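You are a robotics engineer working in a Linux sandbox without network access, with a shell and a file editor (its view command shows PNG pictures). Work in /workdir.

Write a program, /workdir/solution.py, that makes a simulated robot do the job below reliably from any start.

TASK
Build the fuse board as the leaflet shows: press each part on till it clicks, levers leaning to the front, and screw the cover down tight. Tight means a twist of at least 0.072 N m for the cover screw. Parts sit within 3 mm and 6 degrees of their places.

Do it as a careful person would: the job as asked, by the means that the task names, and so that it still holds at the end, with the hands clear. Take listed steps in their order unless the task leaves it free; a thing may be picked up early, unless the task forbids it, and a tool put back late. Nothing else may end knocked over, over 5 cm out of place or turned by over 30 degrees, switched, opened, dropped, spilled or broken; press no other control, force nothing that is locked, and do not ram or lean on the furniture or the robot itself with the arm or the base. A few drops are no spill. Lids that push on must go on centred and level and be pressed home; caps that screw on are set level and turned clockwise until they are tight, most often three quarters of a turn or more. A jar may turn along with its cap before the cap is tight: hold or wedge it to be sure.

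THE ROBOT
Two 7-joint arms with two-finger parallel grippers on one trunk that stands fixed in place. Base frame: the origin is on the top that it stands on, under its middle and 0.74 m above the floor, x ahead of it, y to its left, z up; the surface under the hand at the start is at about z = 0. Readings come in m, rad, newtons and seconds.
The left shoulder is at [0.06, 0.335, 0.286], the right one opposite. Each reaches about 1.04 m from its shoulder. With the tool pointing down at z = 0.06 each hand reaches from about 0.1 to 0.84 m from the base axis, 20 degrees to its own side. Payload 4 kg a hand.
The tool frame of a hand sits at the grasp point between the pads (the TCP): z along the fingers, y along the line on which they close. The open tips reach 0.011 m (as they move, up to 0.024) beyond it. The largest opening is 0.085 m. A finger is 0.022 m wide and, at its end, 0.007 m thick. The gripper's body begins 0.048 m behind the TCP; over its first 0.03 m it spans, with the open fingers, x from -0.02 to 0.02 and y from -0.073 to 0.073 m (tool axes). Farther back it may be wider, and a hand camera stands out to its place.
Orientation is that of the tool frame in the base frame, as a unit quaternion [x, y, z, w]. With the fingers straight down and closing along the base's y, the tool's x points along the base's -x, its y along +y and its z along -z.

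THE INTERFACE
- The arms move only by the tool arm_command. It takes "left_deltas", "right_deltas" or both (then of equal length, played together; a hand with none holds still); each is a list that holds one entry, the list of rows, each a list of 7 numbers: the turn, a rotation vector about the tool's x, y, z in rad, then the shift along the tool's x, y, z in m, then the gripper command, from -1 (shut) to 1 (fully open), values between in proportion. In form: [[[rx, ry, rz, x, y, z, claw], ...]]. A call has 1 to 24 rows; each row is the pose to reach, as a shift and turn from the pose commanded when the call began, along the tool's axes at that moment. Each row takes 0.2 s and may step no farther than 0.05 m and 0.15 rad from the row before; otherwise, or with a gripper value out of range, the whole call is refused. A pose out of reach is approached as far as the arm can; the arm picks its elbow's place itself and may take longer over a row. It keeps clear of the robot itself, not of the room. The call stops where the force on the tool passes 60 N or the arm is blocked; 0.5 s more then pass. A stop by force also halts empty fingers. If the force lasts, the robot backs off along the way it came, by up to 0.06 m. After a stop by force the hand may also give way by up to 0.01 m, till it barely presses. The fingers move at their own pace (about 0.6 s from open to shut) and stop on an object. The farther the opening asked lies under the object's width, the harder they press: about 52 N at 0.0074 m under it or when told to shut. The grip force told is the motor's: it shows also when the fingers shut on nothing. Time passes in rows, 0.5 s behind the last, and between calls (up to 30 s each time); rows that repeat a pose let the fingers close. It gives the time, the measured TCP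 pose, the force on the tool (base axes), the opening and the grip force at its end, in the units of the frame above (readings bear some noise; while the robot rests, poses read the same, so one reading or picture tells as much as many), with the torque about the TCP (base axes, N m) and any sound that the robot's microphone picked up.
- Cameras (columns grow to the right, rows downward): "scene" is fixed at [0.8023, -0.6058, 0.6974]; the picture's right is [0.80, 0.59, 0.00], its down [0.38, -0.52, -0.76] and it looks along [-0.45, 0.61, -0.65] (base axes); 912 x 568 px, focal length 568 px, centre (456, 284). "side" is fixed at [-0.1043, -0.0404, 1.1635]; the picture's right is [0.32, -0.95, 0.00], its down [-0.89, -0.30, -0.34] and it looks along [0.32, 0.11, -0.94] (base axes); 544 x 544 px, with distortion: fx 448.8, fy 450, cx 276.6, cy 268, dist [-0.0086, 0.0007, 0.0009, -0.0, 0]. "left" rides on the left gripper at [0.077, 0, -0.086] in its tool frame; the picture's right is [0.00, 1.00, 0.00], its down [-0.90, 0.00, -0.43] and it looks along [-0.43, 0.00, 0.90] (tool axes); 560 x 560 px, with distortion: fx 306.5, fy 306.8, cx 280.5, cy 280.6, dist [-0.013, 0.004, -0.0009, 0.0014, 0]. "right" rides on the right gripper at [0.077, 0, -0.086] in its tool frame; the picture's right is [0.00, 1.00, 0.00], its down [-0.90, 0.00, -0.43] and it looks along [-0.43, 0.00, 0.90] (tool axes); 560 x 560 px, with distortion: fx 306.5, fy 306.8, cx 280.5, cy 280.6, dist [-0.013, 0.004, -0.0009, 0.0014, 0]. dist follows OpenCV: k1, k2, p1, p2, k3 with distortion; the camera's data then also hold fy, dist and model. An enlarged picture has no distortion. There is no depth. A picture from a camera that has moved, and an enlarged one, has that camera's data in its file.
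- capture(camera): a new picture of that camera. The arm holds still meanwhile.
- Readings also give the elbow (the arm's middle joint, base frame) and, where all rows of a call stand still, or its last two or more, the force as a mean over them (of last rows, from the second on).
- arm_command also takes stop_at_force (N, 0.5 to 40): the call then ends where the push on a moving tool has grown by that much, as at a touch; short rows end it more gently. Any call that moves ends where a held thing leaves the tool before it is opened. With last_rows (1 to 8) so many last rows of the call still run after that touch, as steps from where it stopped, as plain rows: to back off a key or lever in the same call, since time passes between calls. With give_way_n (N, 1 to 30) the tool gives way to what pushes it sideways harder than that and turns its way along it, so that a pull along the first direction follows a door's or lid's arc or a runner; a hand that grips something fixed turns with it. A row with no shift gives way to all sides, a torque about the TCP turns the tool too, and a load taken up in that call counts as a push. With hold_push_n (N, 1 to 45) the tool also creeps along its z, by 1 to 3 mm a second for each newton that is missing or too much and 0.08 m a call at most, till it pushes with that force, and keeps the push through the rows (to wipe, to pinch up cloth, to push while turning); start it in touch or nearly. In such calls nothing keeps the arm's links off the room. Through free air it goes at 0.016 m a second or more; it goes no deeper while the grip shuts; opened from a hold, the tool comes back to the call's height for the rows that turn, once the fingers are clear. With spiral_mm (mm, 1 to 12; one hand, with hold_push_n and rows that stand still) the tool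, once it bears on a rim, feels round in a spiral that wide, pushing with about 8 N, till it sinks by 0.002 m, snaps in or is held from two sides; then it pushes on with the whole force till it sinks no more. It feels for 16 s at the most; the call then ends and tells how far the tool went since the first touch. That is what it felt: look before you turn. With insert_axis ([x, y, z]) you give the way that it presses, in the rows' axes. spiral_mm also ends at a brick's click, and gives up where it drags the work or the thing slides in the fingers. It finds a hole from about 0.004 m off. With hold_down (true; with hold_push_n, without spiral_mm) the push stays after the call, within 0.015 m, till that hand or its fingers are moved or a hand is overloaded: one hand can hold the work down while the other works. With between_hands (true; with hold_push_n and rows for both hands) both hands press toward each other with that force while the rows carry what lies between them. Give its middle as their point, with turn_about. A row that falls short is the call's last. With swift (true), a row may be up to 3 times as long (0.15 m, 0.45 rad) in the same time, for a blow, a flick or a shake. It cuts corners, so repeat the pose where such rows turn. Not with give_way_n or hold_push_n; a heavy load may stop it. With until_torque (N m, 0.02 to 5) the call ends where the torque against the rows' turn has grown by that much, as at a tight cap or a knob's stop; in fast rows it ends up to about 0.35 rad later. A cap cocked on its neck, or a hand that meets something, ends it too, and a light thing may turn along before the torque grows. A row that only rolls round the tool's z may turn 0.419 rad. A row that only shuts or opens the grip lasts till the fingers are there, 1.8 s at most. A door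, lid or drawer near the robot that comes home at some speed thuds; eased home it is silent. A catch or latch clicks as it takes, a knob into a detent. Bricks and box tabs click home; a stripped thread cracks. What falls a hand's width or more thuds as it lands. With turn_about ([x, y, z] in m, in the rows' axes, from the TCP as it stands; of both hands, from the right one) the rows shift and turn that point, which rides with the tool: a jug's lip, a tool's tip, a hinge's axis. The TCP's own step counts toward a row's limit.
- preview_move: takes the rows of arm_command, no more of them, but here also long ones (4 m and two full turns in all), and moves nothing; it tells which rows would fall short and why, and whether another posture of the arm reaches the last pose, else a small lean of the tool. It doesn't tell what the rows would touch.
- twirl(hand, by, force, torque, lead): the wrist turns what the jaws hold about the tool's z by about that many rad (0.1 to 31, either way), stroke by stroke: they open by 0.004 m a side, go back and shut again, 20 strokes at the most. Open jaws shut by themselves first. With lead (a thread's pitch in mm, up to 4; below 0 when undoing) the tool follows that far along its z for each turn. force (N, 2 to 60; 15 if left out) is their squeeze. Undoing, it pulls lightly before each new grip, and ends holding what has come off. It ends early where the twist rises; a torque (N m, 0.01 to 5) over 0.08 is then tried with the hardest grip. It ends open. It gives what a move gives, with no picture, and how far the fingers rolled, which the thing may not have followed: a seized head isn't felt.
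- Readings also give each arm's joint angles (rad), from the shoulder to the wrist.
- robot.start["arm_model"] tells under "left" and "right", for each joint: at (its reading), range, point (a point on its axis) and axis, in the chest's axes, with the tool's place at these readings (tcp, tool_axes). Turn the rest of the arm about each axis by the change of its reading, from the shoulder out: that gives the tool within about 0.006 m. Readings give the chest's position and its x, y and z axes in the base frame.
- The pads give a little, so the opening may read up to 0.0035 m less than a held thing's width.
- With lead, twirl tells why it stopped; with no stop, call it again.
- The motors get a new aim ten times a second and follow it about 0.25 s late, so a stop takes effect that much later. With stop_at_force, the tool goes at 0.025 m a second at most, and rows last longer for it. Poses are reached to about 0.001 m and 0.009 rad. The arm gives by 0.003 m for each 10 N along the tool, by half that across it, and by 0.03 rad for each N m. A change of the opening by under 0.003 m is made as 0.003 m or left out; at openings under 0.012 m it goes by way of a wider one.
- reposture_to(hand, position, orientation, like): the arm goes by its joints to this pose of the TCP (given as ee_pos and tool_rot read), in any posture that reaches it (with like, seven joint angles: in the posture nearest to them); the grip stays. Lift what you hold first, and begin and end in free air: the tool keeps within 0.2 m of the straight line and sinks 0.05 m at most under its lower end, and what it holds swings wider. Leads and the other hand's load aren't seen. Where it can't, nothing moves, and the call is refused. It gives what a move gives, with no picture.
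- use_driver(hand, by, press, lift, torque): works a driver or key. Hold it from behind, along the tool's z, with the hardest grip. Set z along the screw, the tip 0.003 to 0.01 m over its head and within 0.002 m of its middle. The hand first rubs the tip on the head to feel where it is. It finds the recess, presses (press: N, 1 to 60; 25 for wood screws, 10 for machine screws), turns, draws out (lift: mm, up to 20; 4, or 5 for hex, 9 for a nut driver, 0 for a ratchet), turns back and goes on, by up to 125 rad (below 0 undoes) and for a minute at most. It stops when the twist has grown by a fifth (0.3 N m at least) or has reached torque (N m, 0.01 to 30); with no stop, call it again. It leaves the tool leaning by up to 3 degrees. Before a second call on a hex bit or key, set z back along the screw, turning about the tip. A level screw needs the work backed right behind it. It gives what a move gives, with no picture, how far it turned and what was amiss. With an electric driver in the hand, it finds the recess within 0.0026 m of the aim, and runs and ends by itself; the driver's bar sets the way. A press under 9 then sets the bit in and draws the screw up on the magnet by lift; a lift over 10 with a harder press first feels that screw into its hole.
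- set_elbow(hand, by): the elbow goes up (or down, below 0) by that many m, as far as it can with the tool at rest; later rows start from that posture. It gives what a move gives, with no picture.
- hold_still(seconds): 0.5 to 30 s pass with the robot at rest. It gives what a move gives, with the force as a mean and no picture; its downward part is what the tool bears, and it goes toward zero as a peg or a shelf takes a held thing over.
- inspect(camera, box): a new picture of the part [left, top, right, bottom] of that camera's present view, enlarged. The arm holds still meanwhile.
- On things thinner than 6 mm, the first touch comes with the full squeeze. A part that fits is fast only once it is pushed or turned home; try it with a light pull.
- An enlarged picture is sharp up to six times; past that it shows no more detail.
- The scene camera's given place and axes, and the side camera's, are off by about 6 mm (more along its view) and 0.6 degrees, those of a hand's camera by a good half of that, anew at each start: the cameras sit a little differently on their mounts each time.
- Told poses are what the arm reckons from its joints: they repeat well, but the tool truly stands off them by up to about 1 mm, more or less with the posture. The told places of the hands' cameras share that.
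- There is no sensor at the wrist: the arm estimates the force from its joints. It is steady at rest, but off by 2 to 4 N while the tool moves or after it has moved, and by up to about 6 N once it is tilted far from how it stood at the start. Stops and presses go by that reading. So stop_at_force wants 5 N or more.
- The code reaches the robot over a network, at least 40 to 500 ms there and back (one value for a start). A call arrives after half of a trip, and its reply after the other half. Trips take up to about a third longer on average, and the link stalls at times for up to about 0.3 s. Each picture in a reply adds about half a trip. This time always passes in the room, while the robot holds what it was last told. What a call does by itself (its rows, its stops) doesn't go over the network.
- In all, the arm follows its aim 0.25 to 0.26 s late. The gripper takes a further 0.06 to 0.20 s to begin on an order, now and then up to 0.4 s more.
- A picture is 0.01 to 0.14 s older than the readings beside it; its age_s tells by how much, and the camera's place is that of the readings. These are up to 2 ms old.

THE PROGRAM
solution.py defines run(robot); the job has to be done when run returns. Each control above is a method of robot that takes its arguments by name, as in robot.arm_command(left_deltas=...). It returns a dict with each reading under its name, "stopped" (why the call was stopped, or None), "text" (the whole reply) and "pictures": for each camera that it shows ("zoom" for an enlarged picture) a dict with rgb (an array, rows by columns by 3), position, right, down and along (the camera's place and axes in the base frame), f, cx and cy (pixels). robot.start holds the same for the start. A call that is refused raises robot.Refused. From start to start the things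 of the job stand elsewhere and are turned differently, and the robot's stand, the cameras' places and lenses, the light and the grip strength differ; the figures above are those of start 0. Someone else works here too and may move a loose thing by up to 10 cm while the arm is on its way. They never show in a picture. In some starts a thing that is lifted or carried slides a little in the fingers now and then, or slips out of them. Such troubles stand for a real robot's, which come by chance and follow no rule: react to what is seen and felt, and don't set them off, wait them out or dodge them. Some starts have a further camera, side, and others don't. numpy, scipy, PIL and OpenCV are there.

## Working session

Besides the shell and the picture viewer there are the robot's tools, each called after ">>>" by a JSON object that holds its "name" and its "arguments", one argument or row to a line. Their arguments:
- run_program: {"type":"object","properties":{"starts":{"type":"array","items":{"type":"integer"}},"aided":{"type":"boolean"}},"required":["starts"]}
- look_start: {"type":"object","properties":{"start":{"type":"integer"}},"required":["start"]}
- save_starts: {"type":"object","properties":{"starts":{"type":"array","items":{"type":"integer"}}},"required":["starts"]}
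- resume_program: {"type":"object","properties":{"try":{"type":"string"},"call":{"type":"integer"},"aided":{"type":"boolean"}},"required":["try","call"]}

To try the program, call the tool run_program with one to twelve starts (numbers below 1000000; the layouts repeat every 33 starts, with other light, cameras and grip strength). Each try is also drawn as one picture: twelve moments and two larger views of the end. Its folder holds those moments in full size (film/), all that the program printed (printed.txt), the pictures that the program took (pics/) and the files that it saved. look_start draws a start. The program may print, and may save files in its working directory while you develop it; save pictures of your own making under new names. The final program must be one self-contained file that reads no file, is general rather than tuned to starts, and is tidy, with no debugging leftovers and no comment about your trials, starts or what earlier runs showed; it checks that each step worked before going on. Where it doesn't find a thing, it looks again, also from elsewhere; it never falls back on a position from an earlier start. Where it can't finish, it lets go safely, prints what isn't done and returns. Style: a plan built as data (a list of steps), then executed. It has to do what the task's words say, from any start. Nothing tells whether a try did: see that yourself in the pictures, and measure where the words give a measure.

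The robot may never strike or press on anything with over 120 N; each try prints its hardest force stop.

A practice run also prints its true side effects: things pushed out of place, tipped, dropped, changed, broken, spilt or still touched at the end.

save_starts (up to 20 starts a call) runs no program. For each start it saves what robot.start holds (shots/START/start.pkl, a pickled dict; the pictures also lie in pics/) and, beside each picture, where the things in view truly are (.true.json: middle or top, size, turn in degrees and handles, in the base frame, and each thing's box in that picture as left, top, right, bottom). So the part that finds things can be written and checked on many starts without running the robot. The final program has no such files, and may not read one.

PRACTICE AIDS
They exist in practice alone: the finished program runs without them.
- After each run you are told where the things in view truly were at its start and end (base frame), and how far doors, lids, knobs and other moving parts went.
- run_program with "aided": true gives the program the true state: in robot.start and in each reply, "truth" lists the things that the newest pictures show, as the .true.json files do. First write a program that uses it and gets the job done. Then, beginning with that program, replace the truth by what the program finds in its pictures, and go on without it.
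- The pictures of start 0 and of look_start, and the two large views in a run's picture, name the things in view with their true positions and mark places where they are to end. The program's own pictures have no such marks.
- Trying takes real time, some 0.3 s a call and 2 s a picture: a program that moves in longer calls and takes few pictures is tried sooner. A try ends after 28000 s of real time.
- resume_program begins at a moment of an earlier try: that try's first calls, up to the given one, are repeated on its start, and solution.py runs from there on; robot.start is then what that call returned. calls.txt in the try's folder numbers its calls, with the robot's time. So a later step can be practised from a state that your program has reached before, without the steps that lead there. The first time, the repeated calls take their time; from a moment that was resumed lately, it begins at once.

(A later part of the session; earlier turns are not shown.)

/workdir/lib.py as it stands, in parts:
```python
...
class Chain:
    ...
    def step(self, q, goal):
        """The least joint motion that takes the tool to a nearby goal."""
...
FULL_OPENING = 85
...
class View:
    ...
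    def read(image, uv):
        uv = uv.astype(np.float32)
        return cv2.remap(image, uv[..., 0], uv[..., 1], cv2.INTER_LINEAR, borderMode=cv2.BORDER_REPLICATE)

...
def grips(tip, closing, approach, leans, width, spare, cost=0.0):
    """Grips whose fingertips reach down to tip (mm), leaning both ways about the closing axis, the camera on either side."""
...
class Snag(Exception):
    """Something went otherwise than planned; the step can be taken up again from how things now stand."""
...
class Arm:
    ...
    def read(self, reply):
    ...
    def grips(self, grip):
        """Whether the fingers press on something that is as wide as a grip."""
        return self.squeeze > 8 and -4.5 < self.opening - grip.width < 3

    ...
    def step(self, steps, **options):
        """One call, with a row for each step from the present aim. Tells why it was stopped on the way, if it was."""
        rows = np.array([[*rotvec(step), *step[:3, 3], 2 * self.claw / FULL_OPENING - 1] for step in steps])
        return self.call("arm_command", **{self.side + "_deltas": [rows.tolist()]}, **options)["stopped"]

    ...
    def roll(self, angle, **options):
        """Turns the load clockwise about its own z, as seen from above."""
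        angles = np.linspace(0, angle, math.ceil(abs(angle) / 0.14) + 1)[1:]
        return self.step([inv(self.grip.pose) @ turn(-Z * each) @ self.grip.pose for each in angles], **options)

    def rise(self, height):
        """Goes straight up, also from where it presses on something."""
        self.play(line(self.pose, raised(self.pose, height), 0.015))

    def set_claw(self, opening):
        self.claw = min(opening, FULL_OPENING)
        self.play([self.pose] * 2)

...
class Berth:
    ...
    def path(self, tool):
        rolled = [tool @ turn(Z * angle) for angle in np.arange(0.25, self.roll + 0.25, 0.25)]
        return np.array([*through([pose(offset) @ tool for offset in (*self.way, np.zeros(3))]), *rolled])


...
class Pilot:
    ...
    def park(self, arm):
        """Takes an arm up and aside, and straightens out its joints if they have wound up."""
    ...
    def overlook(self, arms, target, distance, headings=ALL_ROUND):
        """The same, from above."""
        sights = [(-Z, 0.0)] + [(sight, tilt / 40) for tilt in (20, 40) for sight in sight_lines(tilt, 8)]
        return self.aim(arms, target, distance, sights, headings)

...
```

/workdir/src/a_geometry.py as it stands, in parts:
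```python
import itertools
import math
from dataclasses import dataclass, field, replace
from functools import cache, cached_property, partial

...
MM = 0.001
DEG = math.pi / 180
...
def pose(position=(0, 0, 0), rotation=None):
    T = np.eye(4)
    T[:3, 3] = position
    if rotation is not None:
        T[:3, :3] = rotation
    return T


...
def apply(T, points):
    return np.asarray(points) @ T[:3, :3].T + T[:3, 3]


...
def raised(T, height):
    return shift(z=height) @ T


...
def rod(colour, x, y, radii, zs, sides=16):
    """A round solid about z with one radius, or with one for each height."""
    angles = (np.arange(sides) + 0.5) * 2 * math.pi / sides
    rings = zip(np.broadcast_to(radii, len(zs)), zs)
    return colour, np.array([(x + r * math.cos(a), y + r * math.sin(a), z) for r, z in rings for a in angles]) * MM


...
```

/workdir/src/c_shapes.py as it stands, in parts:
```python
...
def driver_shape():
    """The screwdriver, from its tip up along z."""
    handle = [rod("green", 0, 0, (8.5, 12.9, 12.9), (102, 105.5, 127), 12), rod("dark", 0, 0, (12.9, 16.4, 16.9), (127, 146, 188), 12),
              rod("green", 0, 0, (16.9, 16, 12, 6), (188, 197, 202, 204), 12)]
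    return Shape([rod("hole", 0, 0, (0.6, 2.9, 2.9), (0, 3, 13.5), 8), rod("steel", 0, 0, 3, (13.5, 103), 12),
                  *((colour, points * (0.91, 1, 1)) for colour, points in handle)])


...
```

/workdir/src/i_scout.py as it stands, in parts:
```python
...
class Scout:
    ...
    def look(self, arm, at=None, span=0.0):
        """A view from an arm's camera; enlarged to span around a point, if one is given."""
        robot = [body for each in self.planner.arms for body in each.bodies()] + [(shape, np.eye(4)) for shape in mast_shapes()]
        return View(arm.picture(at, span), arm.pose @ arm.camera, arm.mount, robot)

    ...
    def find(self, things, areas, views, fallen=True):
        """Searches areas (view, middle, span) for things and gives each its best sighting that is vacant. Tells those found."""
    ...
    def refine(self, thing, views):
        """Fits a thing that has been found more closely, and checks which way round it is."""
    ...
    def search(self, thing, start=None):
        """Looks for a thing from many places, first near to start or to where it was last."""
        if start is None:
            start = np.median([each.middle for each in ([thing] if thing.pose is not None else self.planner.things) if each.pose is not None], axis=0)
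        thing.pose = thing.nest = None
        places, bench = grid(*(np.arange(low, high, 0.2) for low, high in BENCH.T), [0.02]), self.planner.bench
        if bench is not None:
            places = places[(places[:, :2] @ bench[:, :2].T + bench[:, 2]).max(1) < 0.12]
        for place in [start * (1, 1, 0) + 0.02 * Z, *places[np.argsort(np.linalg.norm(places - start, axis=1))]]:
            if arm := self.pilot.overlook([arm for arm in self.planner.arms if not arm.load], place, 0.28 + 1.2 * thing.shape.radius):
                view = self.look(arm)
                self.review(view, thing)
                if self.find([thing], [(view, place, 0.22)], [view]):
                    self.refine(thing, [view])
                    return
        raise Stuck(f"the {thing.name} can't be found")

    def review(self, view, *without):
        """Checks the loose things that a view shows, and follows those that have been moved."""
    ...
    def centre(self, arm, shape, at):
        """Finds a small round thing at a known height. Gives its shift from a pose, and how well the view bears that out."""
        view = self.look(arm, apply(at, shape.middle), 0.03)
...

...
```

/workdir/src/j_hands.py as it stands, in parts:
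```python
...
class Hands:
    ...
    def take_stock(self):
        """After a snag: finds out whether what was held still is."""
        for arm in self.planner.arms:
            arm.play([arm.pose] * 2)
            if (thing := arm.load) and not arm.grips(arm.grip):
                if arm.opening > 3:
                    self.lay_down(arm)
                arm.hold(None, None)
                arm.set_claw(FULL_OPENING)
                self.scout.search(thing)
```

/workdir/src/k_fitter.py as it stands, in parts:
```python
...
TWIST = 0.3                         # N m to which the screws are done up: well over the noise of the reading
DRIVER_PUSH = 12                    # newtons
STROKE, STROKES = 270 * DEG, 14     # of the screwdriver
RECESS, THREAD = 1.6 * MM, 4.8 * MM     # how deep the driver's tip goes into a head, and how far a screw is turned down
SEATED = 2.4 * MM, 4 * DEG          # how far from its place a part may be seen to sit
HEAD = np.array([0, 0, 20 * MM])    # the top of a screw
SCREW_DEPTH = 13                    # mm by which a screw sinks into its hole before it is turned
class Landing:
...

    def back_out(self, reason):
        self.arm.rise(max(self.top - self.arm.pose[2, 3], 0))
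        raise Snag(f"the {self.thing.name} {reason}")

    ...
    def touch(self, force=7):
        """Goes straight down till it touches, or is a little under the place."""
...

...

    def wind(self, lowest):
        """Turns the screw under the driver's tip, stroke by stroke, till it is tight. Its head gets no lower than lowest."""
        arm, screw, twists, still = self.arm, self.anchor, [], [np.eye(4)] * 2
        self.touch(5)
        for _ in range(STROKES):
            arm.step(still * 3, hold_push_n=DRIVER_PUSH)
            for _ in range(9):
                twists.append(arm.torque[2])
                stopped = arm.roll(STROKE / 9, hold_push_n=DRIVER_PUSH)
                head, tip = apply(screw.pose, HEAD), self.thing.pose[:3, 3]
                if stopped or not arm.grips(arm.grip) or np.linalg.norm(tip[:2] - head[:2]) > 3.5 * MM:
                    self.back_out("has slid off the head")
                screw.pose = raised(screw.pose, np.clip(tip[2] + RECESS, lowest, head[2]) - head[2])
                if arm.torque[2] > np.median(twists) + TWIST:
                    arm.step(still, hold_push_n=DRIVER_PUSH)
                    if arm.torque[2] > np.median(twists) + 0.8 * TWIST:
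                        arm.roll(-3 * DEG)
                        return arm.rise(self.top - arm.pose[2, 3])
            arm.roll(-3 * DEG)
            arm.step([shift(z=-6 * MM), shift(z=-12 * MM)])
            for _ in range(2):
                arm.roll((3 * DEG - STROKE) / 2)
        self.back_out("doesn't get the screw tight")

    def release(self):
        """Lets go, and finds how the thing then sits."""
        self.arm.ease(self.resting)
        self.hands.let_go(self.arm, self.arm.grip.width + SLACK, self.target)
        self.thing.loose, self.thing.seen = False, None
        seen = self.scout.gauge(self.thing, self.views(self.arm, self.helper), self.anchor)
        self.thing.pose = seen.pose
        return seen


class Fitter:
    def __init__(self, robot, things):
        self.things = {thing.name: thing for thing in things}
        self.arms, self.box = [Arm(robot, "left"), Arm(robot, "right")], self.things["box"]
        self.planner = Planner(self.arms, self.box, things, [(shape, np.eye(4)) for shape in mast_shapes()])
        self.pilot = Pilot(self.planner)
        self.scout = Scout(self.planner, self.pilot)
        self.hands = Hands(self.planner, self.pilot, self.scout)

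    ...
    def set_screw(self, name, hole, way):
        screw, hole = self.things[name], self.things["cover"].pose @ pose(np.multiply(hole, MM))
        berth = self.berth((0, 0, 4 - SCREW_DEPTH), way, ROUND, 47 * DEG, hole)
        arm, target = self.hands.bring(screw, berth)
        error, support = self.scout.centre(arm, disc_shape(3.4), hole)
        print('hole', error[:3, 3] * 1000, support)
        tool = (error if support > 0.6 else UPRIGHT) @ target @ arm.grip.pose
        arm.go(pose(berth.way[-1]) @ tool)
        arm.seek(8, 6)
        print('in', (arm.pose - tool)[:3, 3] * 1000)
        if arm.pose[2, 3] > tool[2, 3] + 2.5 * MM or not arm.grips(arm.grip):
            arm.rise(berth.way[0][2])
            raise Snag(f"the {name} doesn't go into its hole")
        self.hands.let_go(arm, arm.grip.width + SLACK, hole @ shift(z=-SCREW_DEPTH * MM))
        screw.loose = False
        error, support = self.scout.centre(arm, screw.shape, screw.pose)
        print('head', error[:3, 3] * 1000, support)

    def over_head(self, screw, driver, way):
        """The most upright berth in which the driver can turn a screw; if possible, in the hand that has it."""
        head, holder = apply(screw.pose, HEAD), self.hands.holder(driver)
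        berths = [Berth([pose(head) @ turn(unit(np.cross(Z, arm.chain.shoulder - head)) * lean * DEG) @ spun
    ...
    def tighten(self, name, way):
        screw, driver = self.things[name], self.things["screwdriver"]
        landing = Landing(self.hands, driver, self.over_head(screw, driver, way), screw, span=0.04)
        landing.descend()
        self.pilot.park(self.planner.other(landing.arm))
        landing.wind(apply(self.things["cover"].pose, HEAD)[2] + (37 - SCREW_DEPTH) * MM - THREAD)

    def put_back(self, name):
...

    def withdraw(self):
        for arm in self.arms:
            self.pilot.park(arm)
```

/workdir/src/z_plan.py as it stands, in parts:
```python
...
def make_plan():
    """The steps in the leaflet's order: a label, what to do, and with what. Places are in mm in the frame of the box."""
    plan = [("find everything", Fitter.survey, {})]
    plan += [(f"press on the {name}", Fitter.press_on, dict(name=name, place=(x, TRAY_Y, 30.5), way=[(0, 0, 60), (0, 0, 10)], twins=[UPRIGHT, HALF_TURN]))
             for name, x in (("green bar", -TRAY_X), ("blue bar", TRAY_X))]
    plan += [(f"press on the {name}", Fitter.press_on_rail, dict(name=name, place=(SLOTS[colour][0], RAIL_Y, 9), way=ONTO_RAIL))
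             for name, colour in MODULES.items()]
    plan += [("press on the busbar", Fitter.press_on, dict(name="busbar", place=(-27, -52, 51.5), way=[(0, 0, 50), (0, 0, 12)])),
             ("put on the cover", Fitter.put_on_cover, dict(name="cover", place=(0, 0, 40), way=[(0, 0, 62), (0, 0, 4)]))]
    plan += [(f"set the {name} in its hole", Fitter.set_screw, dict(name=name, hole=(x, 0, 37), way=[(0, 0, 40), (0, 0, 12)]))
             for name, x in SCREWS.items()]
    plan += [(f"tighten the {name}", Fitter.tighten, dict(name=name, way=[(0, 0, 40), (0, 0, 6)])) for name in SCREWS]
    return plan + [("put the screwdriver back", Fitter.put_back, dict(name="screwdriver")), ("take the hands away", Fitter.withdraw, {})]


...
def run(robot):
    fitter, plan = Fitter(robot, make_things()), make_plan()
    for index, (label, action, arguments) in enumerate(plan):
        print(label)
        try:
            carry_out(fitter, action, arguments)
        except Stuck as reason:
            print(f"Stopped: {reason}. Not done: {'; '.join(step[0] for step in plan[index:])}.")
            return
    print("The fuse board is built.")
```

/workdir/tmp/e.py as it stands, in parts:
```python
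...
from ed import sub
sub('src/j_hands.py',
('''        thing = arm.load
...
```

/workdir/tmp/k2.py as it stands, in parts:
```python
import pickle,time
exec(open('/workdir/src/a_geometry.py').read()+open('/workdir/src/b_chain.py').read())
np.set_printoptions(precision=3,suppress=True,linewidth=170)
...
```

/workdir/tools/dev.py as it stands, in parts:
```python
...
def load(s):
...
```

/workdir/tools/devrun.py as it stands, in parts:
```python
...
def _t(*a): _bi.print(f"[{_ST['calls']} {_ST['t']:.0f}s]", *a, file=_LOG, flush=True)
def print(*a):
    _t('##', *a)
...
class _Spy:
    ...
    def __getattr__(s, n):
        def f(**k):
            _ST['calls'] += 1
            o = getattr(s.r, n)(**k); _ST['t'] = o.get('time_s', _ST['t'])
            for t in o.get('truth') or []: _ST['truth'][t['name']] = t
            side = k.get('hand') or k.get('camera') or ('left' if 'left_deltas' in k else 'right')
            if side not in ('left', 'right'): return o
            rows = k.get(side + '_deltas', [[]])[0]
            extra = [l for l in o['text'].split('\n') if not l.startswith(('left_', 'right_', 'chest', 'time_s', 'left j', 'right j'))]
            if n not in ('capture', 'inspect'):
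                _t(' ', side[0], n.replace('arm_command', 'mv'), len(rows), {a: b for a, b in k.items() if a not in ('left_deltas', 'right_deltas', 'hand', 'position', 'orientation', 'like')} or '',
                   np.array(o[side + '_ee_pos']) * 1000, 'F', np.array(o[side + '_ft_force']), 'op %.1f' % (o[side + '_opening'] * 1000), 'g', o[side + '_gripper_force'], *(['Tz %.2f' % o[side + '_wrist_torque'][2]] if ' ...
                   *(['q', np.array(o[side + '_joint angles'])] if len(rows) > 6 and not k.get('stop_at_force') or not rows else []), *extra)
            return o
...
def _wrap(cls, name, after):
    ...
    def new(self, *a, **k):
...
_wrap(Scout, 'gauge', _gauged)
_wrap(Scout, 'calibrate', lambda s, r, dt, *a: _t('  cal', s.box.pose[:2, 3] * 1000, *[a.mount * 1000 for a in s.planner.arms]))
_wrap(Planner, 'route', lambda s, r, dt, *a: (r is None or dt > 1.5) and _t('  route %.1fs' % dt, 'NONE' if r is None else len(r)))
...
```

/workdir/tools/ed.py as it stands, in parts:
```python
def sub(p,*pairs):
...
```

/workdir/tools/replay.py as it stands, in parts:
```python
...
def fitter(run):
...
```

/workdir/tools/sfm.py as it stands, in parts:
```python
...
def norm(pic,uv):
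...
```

```bash
cd /workdir; cat > tmp/ed1.py <<'E'
import sys; sys.path.insert(0,'tools')
from ed import sub
sub('src/c_shapes.py',('''    handle = [rod("green", 0, 0, (8.5, 12.9, 12.9), (102, 105.5, 127), 12), rod("dark", 0, 0, (12.9, 16.4, 16.9), (127, 146, 188), 12),
              rod("green", 0, 0, (16.9, 16, 12, 6), (188, 197, 202, 204), 12)]''','''    handle = [rod("green", 0, 0, (8.5, 12.9, 12.9), (102, 105.5, 127), 20), rod("dark", 0, 0, (12.9, 16.2, 16.7), (127, 146, 188), 20),
              rod("green", 0, 0, (16.7, 16.1, 13, 7), (188, 197.5, 202.5, 204.5), 20)]'''),('(0.91, 1, 1)','(0.95, 1, 1)'))
s=open('src/k_fitter.py').read()
a=s.index('    def wind(self'); b=s.index('    def release(self')
s=s[:a]+s[b:]
s=s.replace('''class Fitter:''','''class Winder:
    """Turns a screw with the driver that a hand holds to its head."""

    def __init__(self, arm, screw, lowest):
        self.arm, self.screw, self.lowest = arm, screw, lowest
        self.aim, self.twists = self.tip, []

    @property
    def tip(self):
        return self.arm.load.pose[:3, 3]

    def push(self, rows):
        self.arm.step([np.eye(4)] * rows, hold_push_n=DRIVER_PUSH)

    def tight(self):
        """Whether two readings show a twist well over what has been usual."""
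        usual = np.median(self.twists)
        if self.arm.torque[2] < usual + TWIST:
            return False
        self.push(2)
        return self.arm.torque[2] > usual + 0.8 * TWIST

    def stroke(self):
        """Presses the tip into the head and turns. Tells whether the screw is then tight, and where the tip has been."""
        arm, screw = self.arm, self.screw
        self.push(6)
        tips = [self.tip]
        for _ in range(9):
            self.twists.append(arm.torque[2])
            stopped, head = arm.roll(STROKE / 9, hold_push_n=DRIVER_PUSH), apply(screw.pose, HEAD)
            if stopped or not arm.grips(arm.grip) or np.linalg.norm((self.tip - head)[:2]) > 4 * MM:
                raise Snag(f"the screwdriver has slid off the {screw.name}")
            screw.pose = raised(screw.pose, np.clip(self.tip[2] + RECESS, self.lowest, head[2]) - head[2])
            if self.tight():
                return True, tips
            tips.append(self.tip)
        return False, tips

    def wind(self):
        arm = self.arm
        for _ in range(STROKES):
            tight, tips = self.stroke()
            arm.roll(-UNWIND)
            if tight:
                return
            recess = next(tip for tip in tips if tip[2] < tips[-1][2] + MM)
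            lift = (recess - self.aim) * (1, 1, 0) + 12 * MM * arm.load.pose[:3, 2]
            arm.step([pose(share * lift @ arm.pose[:3, :3]) for share in (0.5, 1)])
            self.aim = recess
            for _ in range(2):
                arm.roll((UNWIND - STROKE) / 2)
        raise Snag(f"the {self.screw.name} doesn't get tight")


class Fitter:''')
open('src/k_fitter.py','w').write(s)
sub('src/k_fitter.py',
('''RECESS, THREAD = 1.6 * MM, 4.8 * MM     # how deep the driver's tip goes into a head, and how far a screw is turned down
''','''UNWIND = 3 * DEG                    # by which it is turned back to free its tip
RECESS = 3 * MM                     # how deep that goes into a head
COVER_TOP = 37                      # mm
'''),
('''        landing.wind(apply(self.things["cover"].pose, HEAD)[2] + (37 - SCREW_DEPTH) * MM - THREAD)
''','''        landing.touch(5)
        try:
            Winder(landing.arm, screw, self.things["cover"].pose[2, 3] + (COVER_TOP + 2) * MM).wind()
        finally:
            landing.leave()
'''),
('''    def back_out(self, reason):
        self.arm.rise(max(self.top - self.arm.pose[2, 3], 0))
''','''    def leave(self):
        self.arm.rise(max(self.top - self.arm.pose[2, 3], 0))

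    def back_out(self, reason):
        self.leave()
'''),
('''        print('hole', error[:3, 3] * 1000, support)
''',''),
('''        print('in', (arm.pose - tool)[:3, 3] * 1000)
''',''),
('''        screw.loose = False
        error, support = self.scout.centre(arm, screw.shape, screw.pose)
        print('head', error[:3, 3] * 1000, support)
''','''        error, support = self.scout.centre(arm, screw.shape, screw.pose)
        if support < 0.45 or np.linalg.norm(error[:3, 3]) > 4 * MM:
            screw.pose = None
            raise Snag(f"the {name} isn't seen in its hole")
        screw.loose = False
'''),
('''    def withdraw(self):
        for arm in self.arms:
            self.pilot.park(arm)
''','''    def withdraw(self):
        for arm in self.arms:
            self.pilot.park(arm)

    def give_up(self):
        """Sets down what the hands hold and takes them away, as far as that can be done."""
        for arm in self.arms * 2:
            for action in (self.hands.put_aside, self.hands.lay_down):
                with suppress(Snag, Stuck):
                    if arm.load:
                        action(arm)
        for arm in self.arms:
            with suppress(Snag):
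                self.pilot.park(arm)
'''))
sub('src/a_geometry.py',('import math\n','import math\nfrom contextlib import suppress\n'))
sub('src/z_plan.py',('way=[(0, 0, 40), (0, 0, 6)]','way=[(0, 0, 40), (0, 0, 9)]'),('hole=(x, 0, 37)','hole=(x, 0, COVER_TOP)'),
('''        except Stuck as reason:
''','''        except Exception as reason:
            fitter.give_up()
'''))
sub('src/i_scout.py',('''            if arm := self.pilot.overlook([arm for arm in self.planner.arms if not arm.load], place, 0.28 + 1.2 * thing.shape.radius):
                view = self.look(arm)
                self.review(view, thing)
                if self.find([thing], [(view, place, 0.22)], [view]):
                    self.refine(thing, [view])
                    return
''','''            with suppress(Snag):
                if arm := self.pilot.overlook([arm for arm in self.planner.arms if not arm.load], place, 0.28 + 1.2 * thing.shape.radius):
                    view = self.look(arm)
                    self.review(view, thing)
                    if self.find([thing], [(view, place, 0.22)], [view]):
                        self.refine(thing, [view])
                        return
'''))
sub('src/j_hands.py',('''                arm.set_claw(FULL_OPENING)
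                self.scout.search(thing)
''','''                arm.set_claw(FULL_OPENING)
                self.scout.search(thing)
        for thing in self.planner.things:
            if thing.pose is None and self.planner.bench is not None:
                self.scout.search(thing)
'''))
sub('tools/devrun.py',("_wrap(Scout, 'calibrate'","""_wrap(Scout, 'centre', lambda s, r, dt, *a: _t('  centre', r[0][:3, 3] * 1000, '%.2f' % r[1]))
_wrap(Winder, 'stroke', lambda s, r, dt, *a: _t('  stroke', r[0], 'z', np.array([t[2] for t in r[1]])[[0, -1]] * 1000, 'xy', (r[1][0] - apply(s.screw.pose, HEAD))[:2] * 1000))
_wrap(Winder, 'wind', lambda s, r, dt, *a: _t('## wound', len(s.twists), 'max %.2f' % (max(_ST['tz'][-4:]) - np.median(s.twists))))
_wrap(Scout, 'calibrate'"""),
("            rows = k.get(side","            _ST.setdefault('tz', []).append(o.get(side + '_wrist_torque', [0] * 3)[2])\n            rows = k.get(side"))
E
python tmp/ed1.py; echo "dict()" > tmp/cfg.txt; python tools/build.py tools/devrun.py; python -c "import lib"
```

```text
(no output)
```

>>> {"name": "run_program", "arguments": {
  "starts": [0,1,2,16],
  "aided": true
}}

```text
start 0: the program ran to its end; ended at 2096 s after 1134 calls; force stops 0; side effects: none; picture: runs/042_start0/film.png
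truly, at the start (base frame, m): fuse board cover middle [0.384, 0.505, 0.025], turned 88.0 degrees; blank module middle [0.442, -0.008, 0.036], turned -65.0 degrees; green breaker middle [0.142, -0.018, 0.041], turned -115.0 degrees; yellow breaker middle [0.206, -0.271, 0.041], turned -95.0 degrees; grey breaker middle [0.24, -0.212, 0.041], turned -66.0 degrees; blue breaker middle [0.255, -0.07, 0.041], turned -110.0 degrees; purple breaker middle [0.279, -0.138, 0.041], turned -84.0 degrees; earth leakage trip middle [0.479, -0.109, 0.018], turned -103.0 degrees; surge module middle [0.431, -0.243, 0.037], turned -104.0 degrees; main isolator middle [0.451, -0.336, 0.018], turned -152.0 degrees; busbar middle [0.157, 0.599, 0.01], turned -113.0 degrees; green terminal bar middle [0.267, -0.368, 0.008], turned -2.0 degrees; blue terminal bar middle [0.016, -0.146, 0.008], turned -44.0 degrees; cover screw middle [0.225, 0.442, 0.016], turned -90.0 degrees; cover screw middle [0.225, 0.398, 0.016], turned -90.0 degrees; green screwdriver middle [0.478, 0.198, 0.015], turned -91.0 degrees
truly, at the end (base frame, m): fuse board cover middle [0.316, 0.185, 0.065], turned -90.0 degrees; blank module middle [0.306, 0.275, 0.045], turned -90.0 degrees; green breaker middle [0.306, 0.257, 0.05], turned -90.0 degrees; yellow breaker middle [0.306, 0.239, 0.05], turned -90.0 degrees; grey breaker middle [0.306, 0.221, 0.05], turned -90.0 degrees; blue breaker middle [0.306, 0.203, 0.05], turned -90.0 degrees; purple breaker middle [0.306, 0.185, 0.05], turned -90.0 degrees; earth leakage trip middle [0.305, 0.158, 0.05], turned -90.0 degrees; surge module middle [0.305, 0.131, 0.046], turned -90.0 degrees; main isolator middle [0.305, 0.105, 0.05], turned -90.0 degrees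; busbar middle [0.263, 0.212, 0.061], turned -90.0 degrees; green terminal bar middle [0.381, 0.243, 0.043], turned 90.0 degrees; blue terminal bar middle [0.381, 0.127, 0.043], turned 90.0 degrees; cover screw middle [0.315, 0.062, 0.069], turned 124.0 degrees

start 1: the program ran to its end; ended at 741 s after 424 calls; force stops 0; side effects: none; picture: runs/042_start1/film.png
truly, at the start (base frame, m): fuse board cover middle [0.362, 0.391, 0.025], turned -90.0 degrees; blank module middle [0.341, -0.151, 0.036], turned -87.0 degrees; green breaker middle [0.128, -0.168, 0.041], turned -99.0 degrees; yellow breaker middle [0.283, -0.331, 0.041], turned -109.0 degrees; grey breaker middle [0.125, -0.235, 0.041], turned -99.0 degrees; blue breaker middle [0.2, -0.111, 0.041], turned -71.0 degrees; purple breaker middle [0.229, -0.208, 0.041], turned -120.0 degrees; earth leakage trip middle [0.219, -0.421, 0.018], turned -146.0 degrees; surge module middle [0.372, -0.282, 0.037], turned -86.0 degrees; main isolator middle [0.455, -0.198, 0.018], turned -32.0 degrees; busbar middle [0.098, 0.208, 0.01], turned 40.0 degrees; green terminal bar middle [0.607, -0.187, 0.008], turned -53.0 degrees; blue terminal bar middle [0.141, 0.013, 0.008], turned 5.0 degrees; cover screw middle [0.225, 0.342, 0.016], turned -90.0 degrees; cover screw middle [0.225, 0.298, 0.016], turned -90.0 degrees; leaflet middle [0.65, 0.093, 0.133], turned -91.0 degrees
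truly, at the end (base frame, m): fuse board cover middle [0.362, 0.391, 0.025], turned -90.0 degrees; blank module middle [0.341, -0.151, 0.036], turned -87.0 degrees; green breaker middle [0.128, -0.168, 0.041], turned -99.0 degrees; yellow breaker middle [0.283, -0.331, 0.041], turned -109.0 degrees; grey breaker middle [0.125, -0.235, 0.041], turned -99.0 degrees; blue breaker middle [0.306, 0.103, 0.05], turned -90.0 degrees; purple breaker middle [0.306, 0.085, 0.05], turned -90.0 degrees; earth leakage trip middle [0.305, 0.058, 0.05], turned -90.0 degrees; surge module middle [0.305, 0.031, 0.046], turned -90.0 degrees; main isolator middle [0.305, 0.005, 0.05], turned -90.0 degrees; busbar middle [0.098, 0.208, 0.01], turned 40.0 degrees; green terminal bar middle [0.381, 0.143, 0.043], turned 90.0 degrees; blue terminal bar middle [0.381, 0.027, 0.043], turned 90.0 degrees; cover screw middle [0.225, 0.342, 0.016], turned -90.0 degrees; cover screw middle [0.225, 0.298, 0.016], turned -90.0 degrees
STUCK it went wrong too often

start 2: the program ran to its end; ended at 1708 s after 1008 calls; force stops 0; side effects: none; picture: runs/042_start2/film.png
truly, at the start (base frame, m): fuse board cover middle [0.412, 0.334, 0.025], turned -92.0 degrees; blank module middle [0.375, -0.196, 0.036], turned -75.0 degrees; green breaker middle [0.233, -0.275, 0.041], turned -100.0 degrees; yellow breaker middle [0.198, -0.434, 0.041], turned -94.0 degrees; grey breaker middle [0.213, -0.375, 0.041], turned -101.0 degrees; blue breaker middle [0.242, -0.199, 0.041], turned -108.0 degrees; purple breaker middle [0.188, -0.325, 0.041], turned -103.0 degrees; earth leakage trip middle [0.279, -0.537, 0.018], turned -151.0 degrees; surge module middle [0.348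, -0.389, 0.037], turned -57.0 degrees; main isolator middle [0.089, -0.132, 0.018], turned -78.0 degrees; busbar middle [0.107, 0.158, 0.01], turned 146.0 degrees; green terminal bar middle [0.644, -0.378, 0.008], turned 103.0 degrees; blue terminal bar middle [0.542, -0.357, 0.008], turned -10.0 degrees; leaflet middle [0.654, -0.06, 0.133], turned -92.0 degrees; green screwdriver middle [0.49, -0.024, 0.015], turned -101.0 degrees
truly, at the end (base frame, m): fuse board cover middle [0.315, -0.016, 0.065], turned -90.0 degrees; blank module middle [0.306, 0.075, 0.045], turned -90.0 degrees; green breaker middle [0.306, 0.057, 0.05], turned -90.0 degrees; yellow breaker middle [0.306, 0.039, 0.05], turned -90.0 degrees; grey breaker middle [0.306, 0.021, 0.05], turned -90.0 degrees; blue breaker middle [0.305, 0.003, 0.05], turned -90.0 degrees; purple breaker middle [0.306, -0.015, 0.05], turned -90.0 degrees; earth leakage trip middle [0.305, -0.041, 0.05], turned -90.0 degrees; surge module middle [0.306, -0.069, 0.046], turned -90.0 degrees; main isolator middle [0.305, -0.096, 0.05], turned -90.0 degrees; busbar middle [0.263, 0.012, 0.061], turned -90.0 degrees; green terminal bar middle [0.381, 0.043, 0.043], turned -90.0 degrees; blue terminal bar middle [0.381, -0.073, 0.043], turned -90.0 degrees; cover screw middle [0.316, -0.138, 0.069], turned -35.0 degrees

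start 16: the program ran to its end; ended at 1466 s after 932 calls; force stops 0; side effects: none; picture: runs/042_start16/film.png
truly, at the start (base frame, m): fuse board cover middle [0.902, -0.116, 0.025], turned 180.0 degrees; blank module middle [0.285, 0.055, 0.036], turned -179.0 degrees; green breaker middle [0.328, 0.1, 0.041], turned -173.0 degrees; yellow breaker middle [0.126, 0.016, 0.041], turned -178.0 degrees; grey breaker middle [0.183, 0.038, 0.041], turned 154.0 degrees; blue breaker middle [0.38, 0.045, 0.041], turned -178.0 degrees; purple breaker middle [0.242, 0.093, 0.041], turned -175.0 degrees; earth leakage trip middle [0.426, 0.04, 0.041], turned 1.0 degrees; surge module middle [0.154, -0.097, 0.037], turned -172.0 degrees; main isolator middle [0.437, 0.216, 0.018], turned -11.0 degrees; busbar middle [0.972, 0.027, 0.01], turned -1.0 degrees; green terminal bar middle [0.376, -0.132, 0.008], turned 6.0 degrees; blue terminal bar middle [0.237, -0.147, 0.008], turned 72.0 degrees; cover screw middle [0.842, 0.074, 0.016], turned -180.0 degrees; cover screw middle [0.798, 0.074, 0.016], turned -180.0 degrees; leaflet middle [0.572, -0.343, 0.133], turned 179.0 degrees
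truly, at the end (base frame, m): fuse board cover middle [0.585, -0.015, 0.065], turned -180.0 degrees; blank module middle [0.675, -0.005, 0.045], turned 180.0 degrees; green breaker middle [0.657, -0.005, 0.05], turned 180.0 degrees; yellow breaker middle [0.639, -0.005, 0.05], turned -180.0 degrees; grey breaker middle [0.621, -0.005, 0.05], turned -180.0 degrees; blue breaker middle [0.603, -0.005, 0.05], turned -180.0 degrees; purple breaker middle [0.585, -0.005, 0.05], turned -180.0 degrees; earth leakage trip middle [0.558, -0.005, 0.05], turned -180.0 degrees; surge module middle [0.531, -0.006, 0.046], turned -180.0 degrees; main isolator middle [0.504, -0.006, 0.05], turned -180.0 degrees; busbar middle [0.612, 0.037, 0.061], turned 180.0 degrees; green terminal bar middle [0.643, -0.081, 0.043], turned 0.0 degrees; blue terminal bar middle [0.527, -0.081, 0.043], turned -180.0 degrees; cover screw middle [0.708, -0.016, 0.07], turned -32.0 degrees
STUCK it went wrong too often
```

```bash
cd /workdir; python tools/summ.py 042
```

```text
042_start0 2@137:seat 0.60 [-0.8 -0. 1.7] [-0. 1.1 0.2] T [ 0.2 -0.4 0.1] | 3@201:seat 0.84 [-1.3 0.1 0.1] [ 0.2 -0.3 -0. ] T [-1.7 -0.3 0. ] | 4@211:the right arm was stopped: stopped in row 4 (right hand): the held thing left the tool; the commanded pose is now the measured one | 4@220:the surge module is not as it was | 4@224:the surge module is not as it was | 4@294:seat 0.81 [ 1.2 -0.2 -0. ] [ 0.4 -0.8 0.2] T [ 0.5 -0.4 -0.2] | 5@357:seat 0.82 [-0.9 -0. 0.3] [-0. -1. -0.1] T [-1.3 -0.4 0. ] | 6@390:seat 0.81 [1.8 0.6 0.1] [-0. -0.9 0.1] T [0.9 0.6 0. ] | 12@658:seat 0.83 [ 0.1 -0.4 0.3] [-1.1 0.1 -0.3] T [ 0.4 -0.4 -0. ] | 16@859:the screwdriver has slid off the left screw | 16@973:wound 50 max 0.48 | 17@1107:wound 74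 max 0.33 | END 2096s | cpu 201 wall 2374 mem 362
042_start1 4@216:the right arm was stopped: stopped in row 5 (right hand): the held thing left the tool; the commanded pose is now the measured one | 7@399:seat 0.74 [0.3 0.7 1.1] [ 0.3 -0.1 0. ] T [0. 0.1 0. ] | 8@401:the left arm fell short | 8@405:the left arm fell short | 8@409:the left arm fell short | 8@413:the left arm fell short | 8@417:the left arm fell short | 8@421:the left arm fell short | 8@421:STUCK it went wrong too often | cpu 114 wall 789 mem 319
042_start2 0@3:the left arm was stopped: it fell short | 5@319:seat 0.77 [-1.3 -0. 0.1] [0.2 0.5 0. ] T [-0.7 -0.9 0. ] | 6@354:seat 0.81 [0.9 0.6 0.3] [ 0.3 -0.5 0. ] T [1.1 0.1 0. ] | 8@397:the right arm was stopped: it fell short | 16@837:wound 74 max 0.48 | 17@982:wound 76 max 0.46 | END 1708s | cpu 234 wall 2006 mem 320
042_start16 3@202:seat 0.85 [-1.3 0.1 0.1] [-0. -0.3 0.1] T [-2.3 0.3 0. ] | 4@246:seat 0.77 [ 1.2 0.6 -0. ] [0.1 0.1 0.1] T [ 0.9 0.3 -0.2] | 5@284:seat 0.82 [-1.1 0. 0.1] [-0. -0. -0.4] T [-1.3 0.3 0. ] | 14@675:the left screw is not as it was | 16@892:the screwdriver has slid off the left screw | 16@898:no route for the right arm | 16@900:no route for the right arm | 16@902:no route for the right arm | 16@904:no route for the right arm | 16@906:no route for the right arm | 16@906:STUCK it went wrong too often | cpu 171 wall 1670 mem 319
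```

```bash
cd /workdir && ls && wc -l src/*.py && cat tmp/cfg.txt && ls -d */ && ls tries 2>/dev/null | tail -8
```

```text
lib.py
pics
runs
shots
solution.py
src
start0
tmp
tools
trace.txt
   207 src/a_geometry.py
   112 src/b_chain.py
   108 src/c_shapes.py
    43 src/c_shapes_robot.py
   154 src/d_vision.py
   154 src/d_vision_search.py
   106 src/e_things.py
   151 src/f_arm.py
   330 src/g_planner.py
    87 src/h_pilot.py
   210 src/i_scout.py
   203 src/j_hands.py
   258 src/k_fitter.py
    56 src/z_plan.py
  2179 total
dict()
pics/
runs/
shots/
src/
start0/
tmp/
tools/
```

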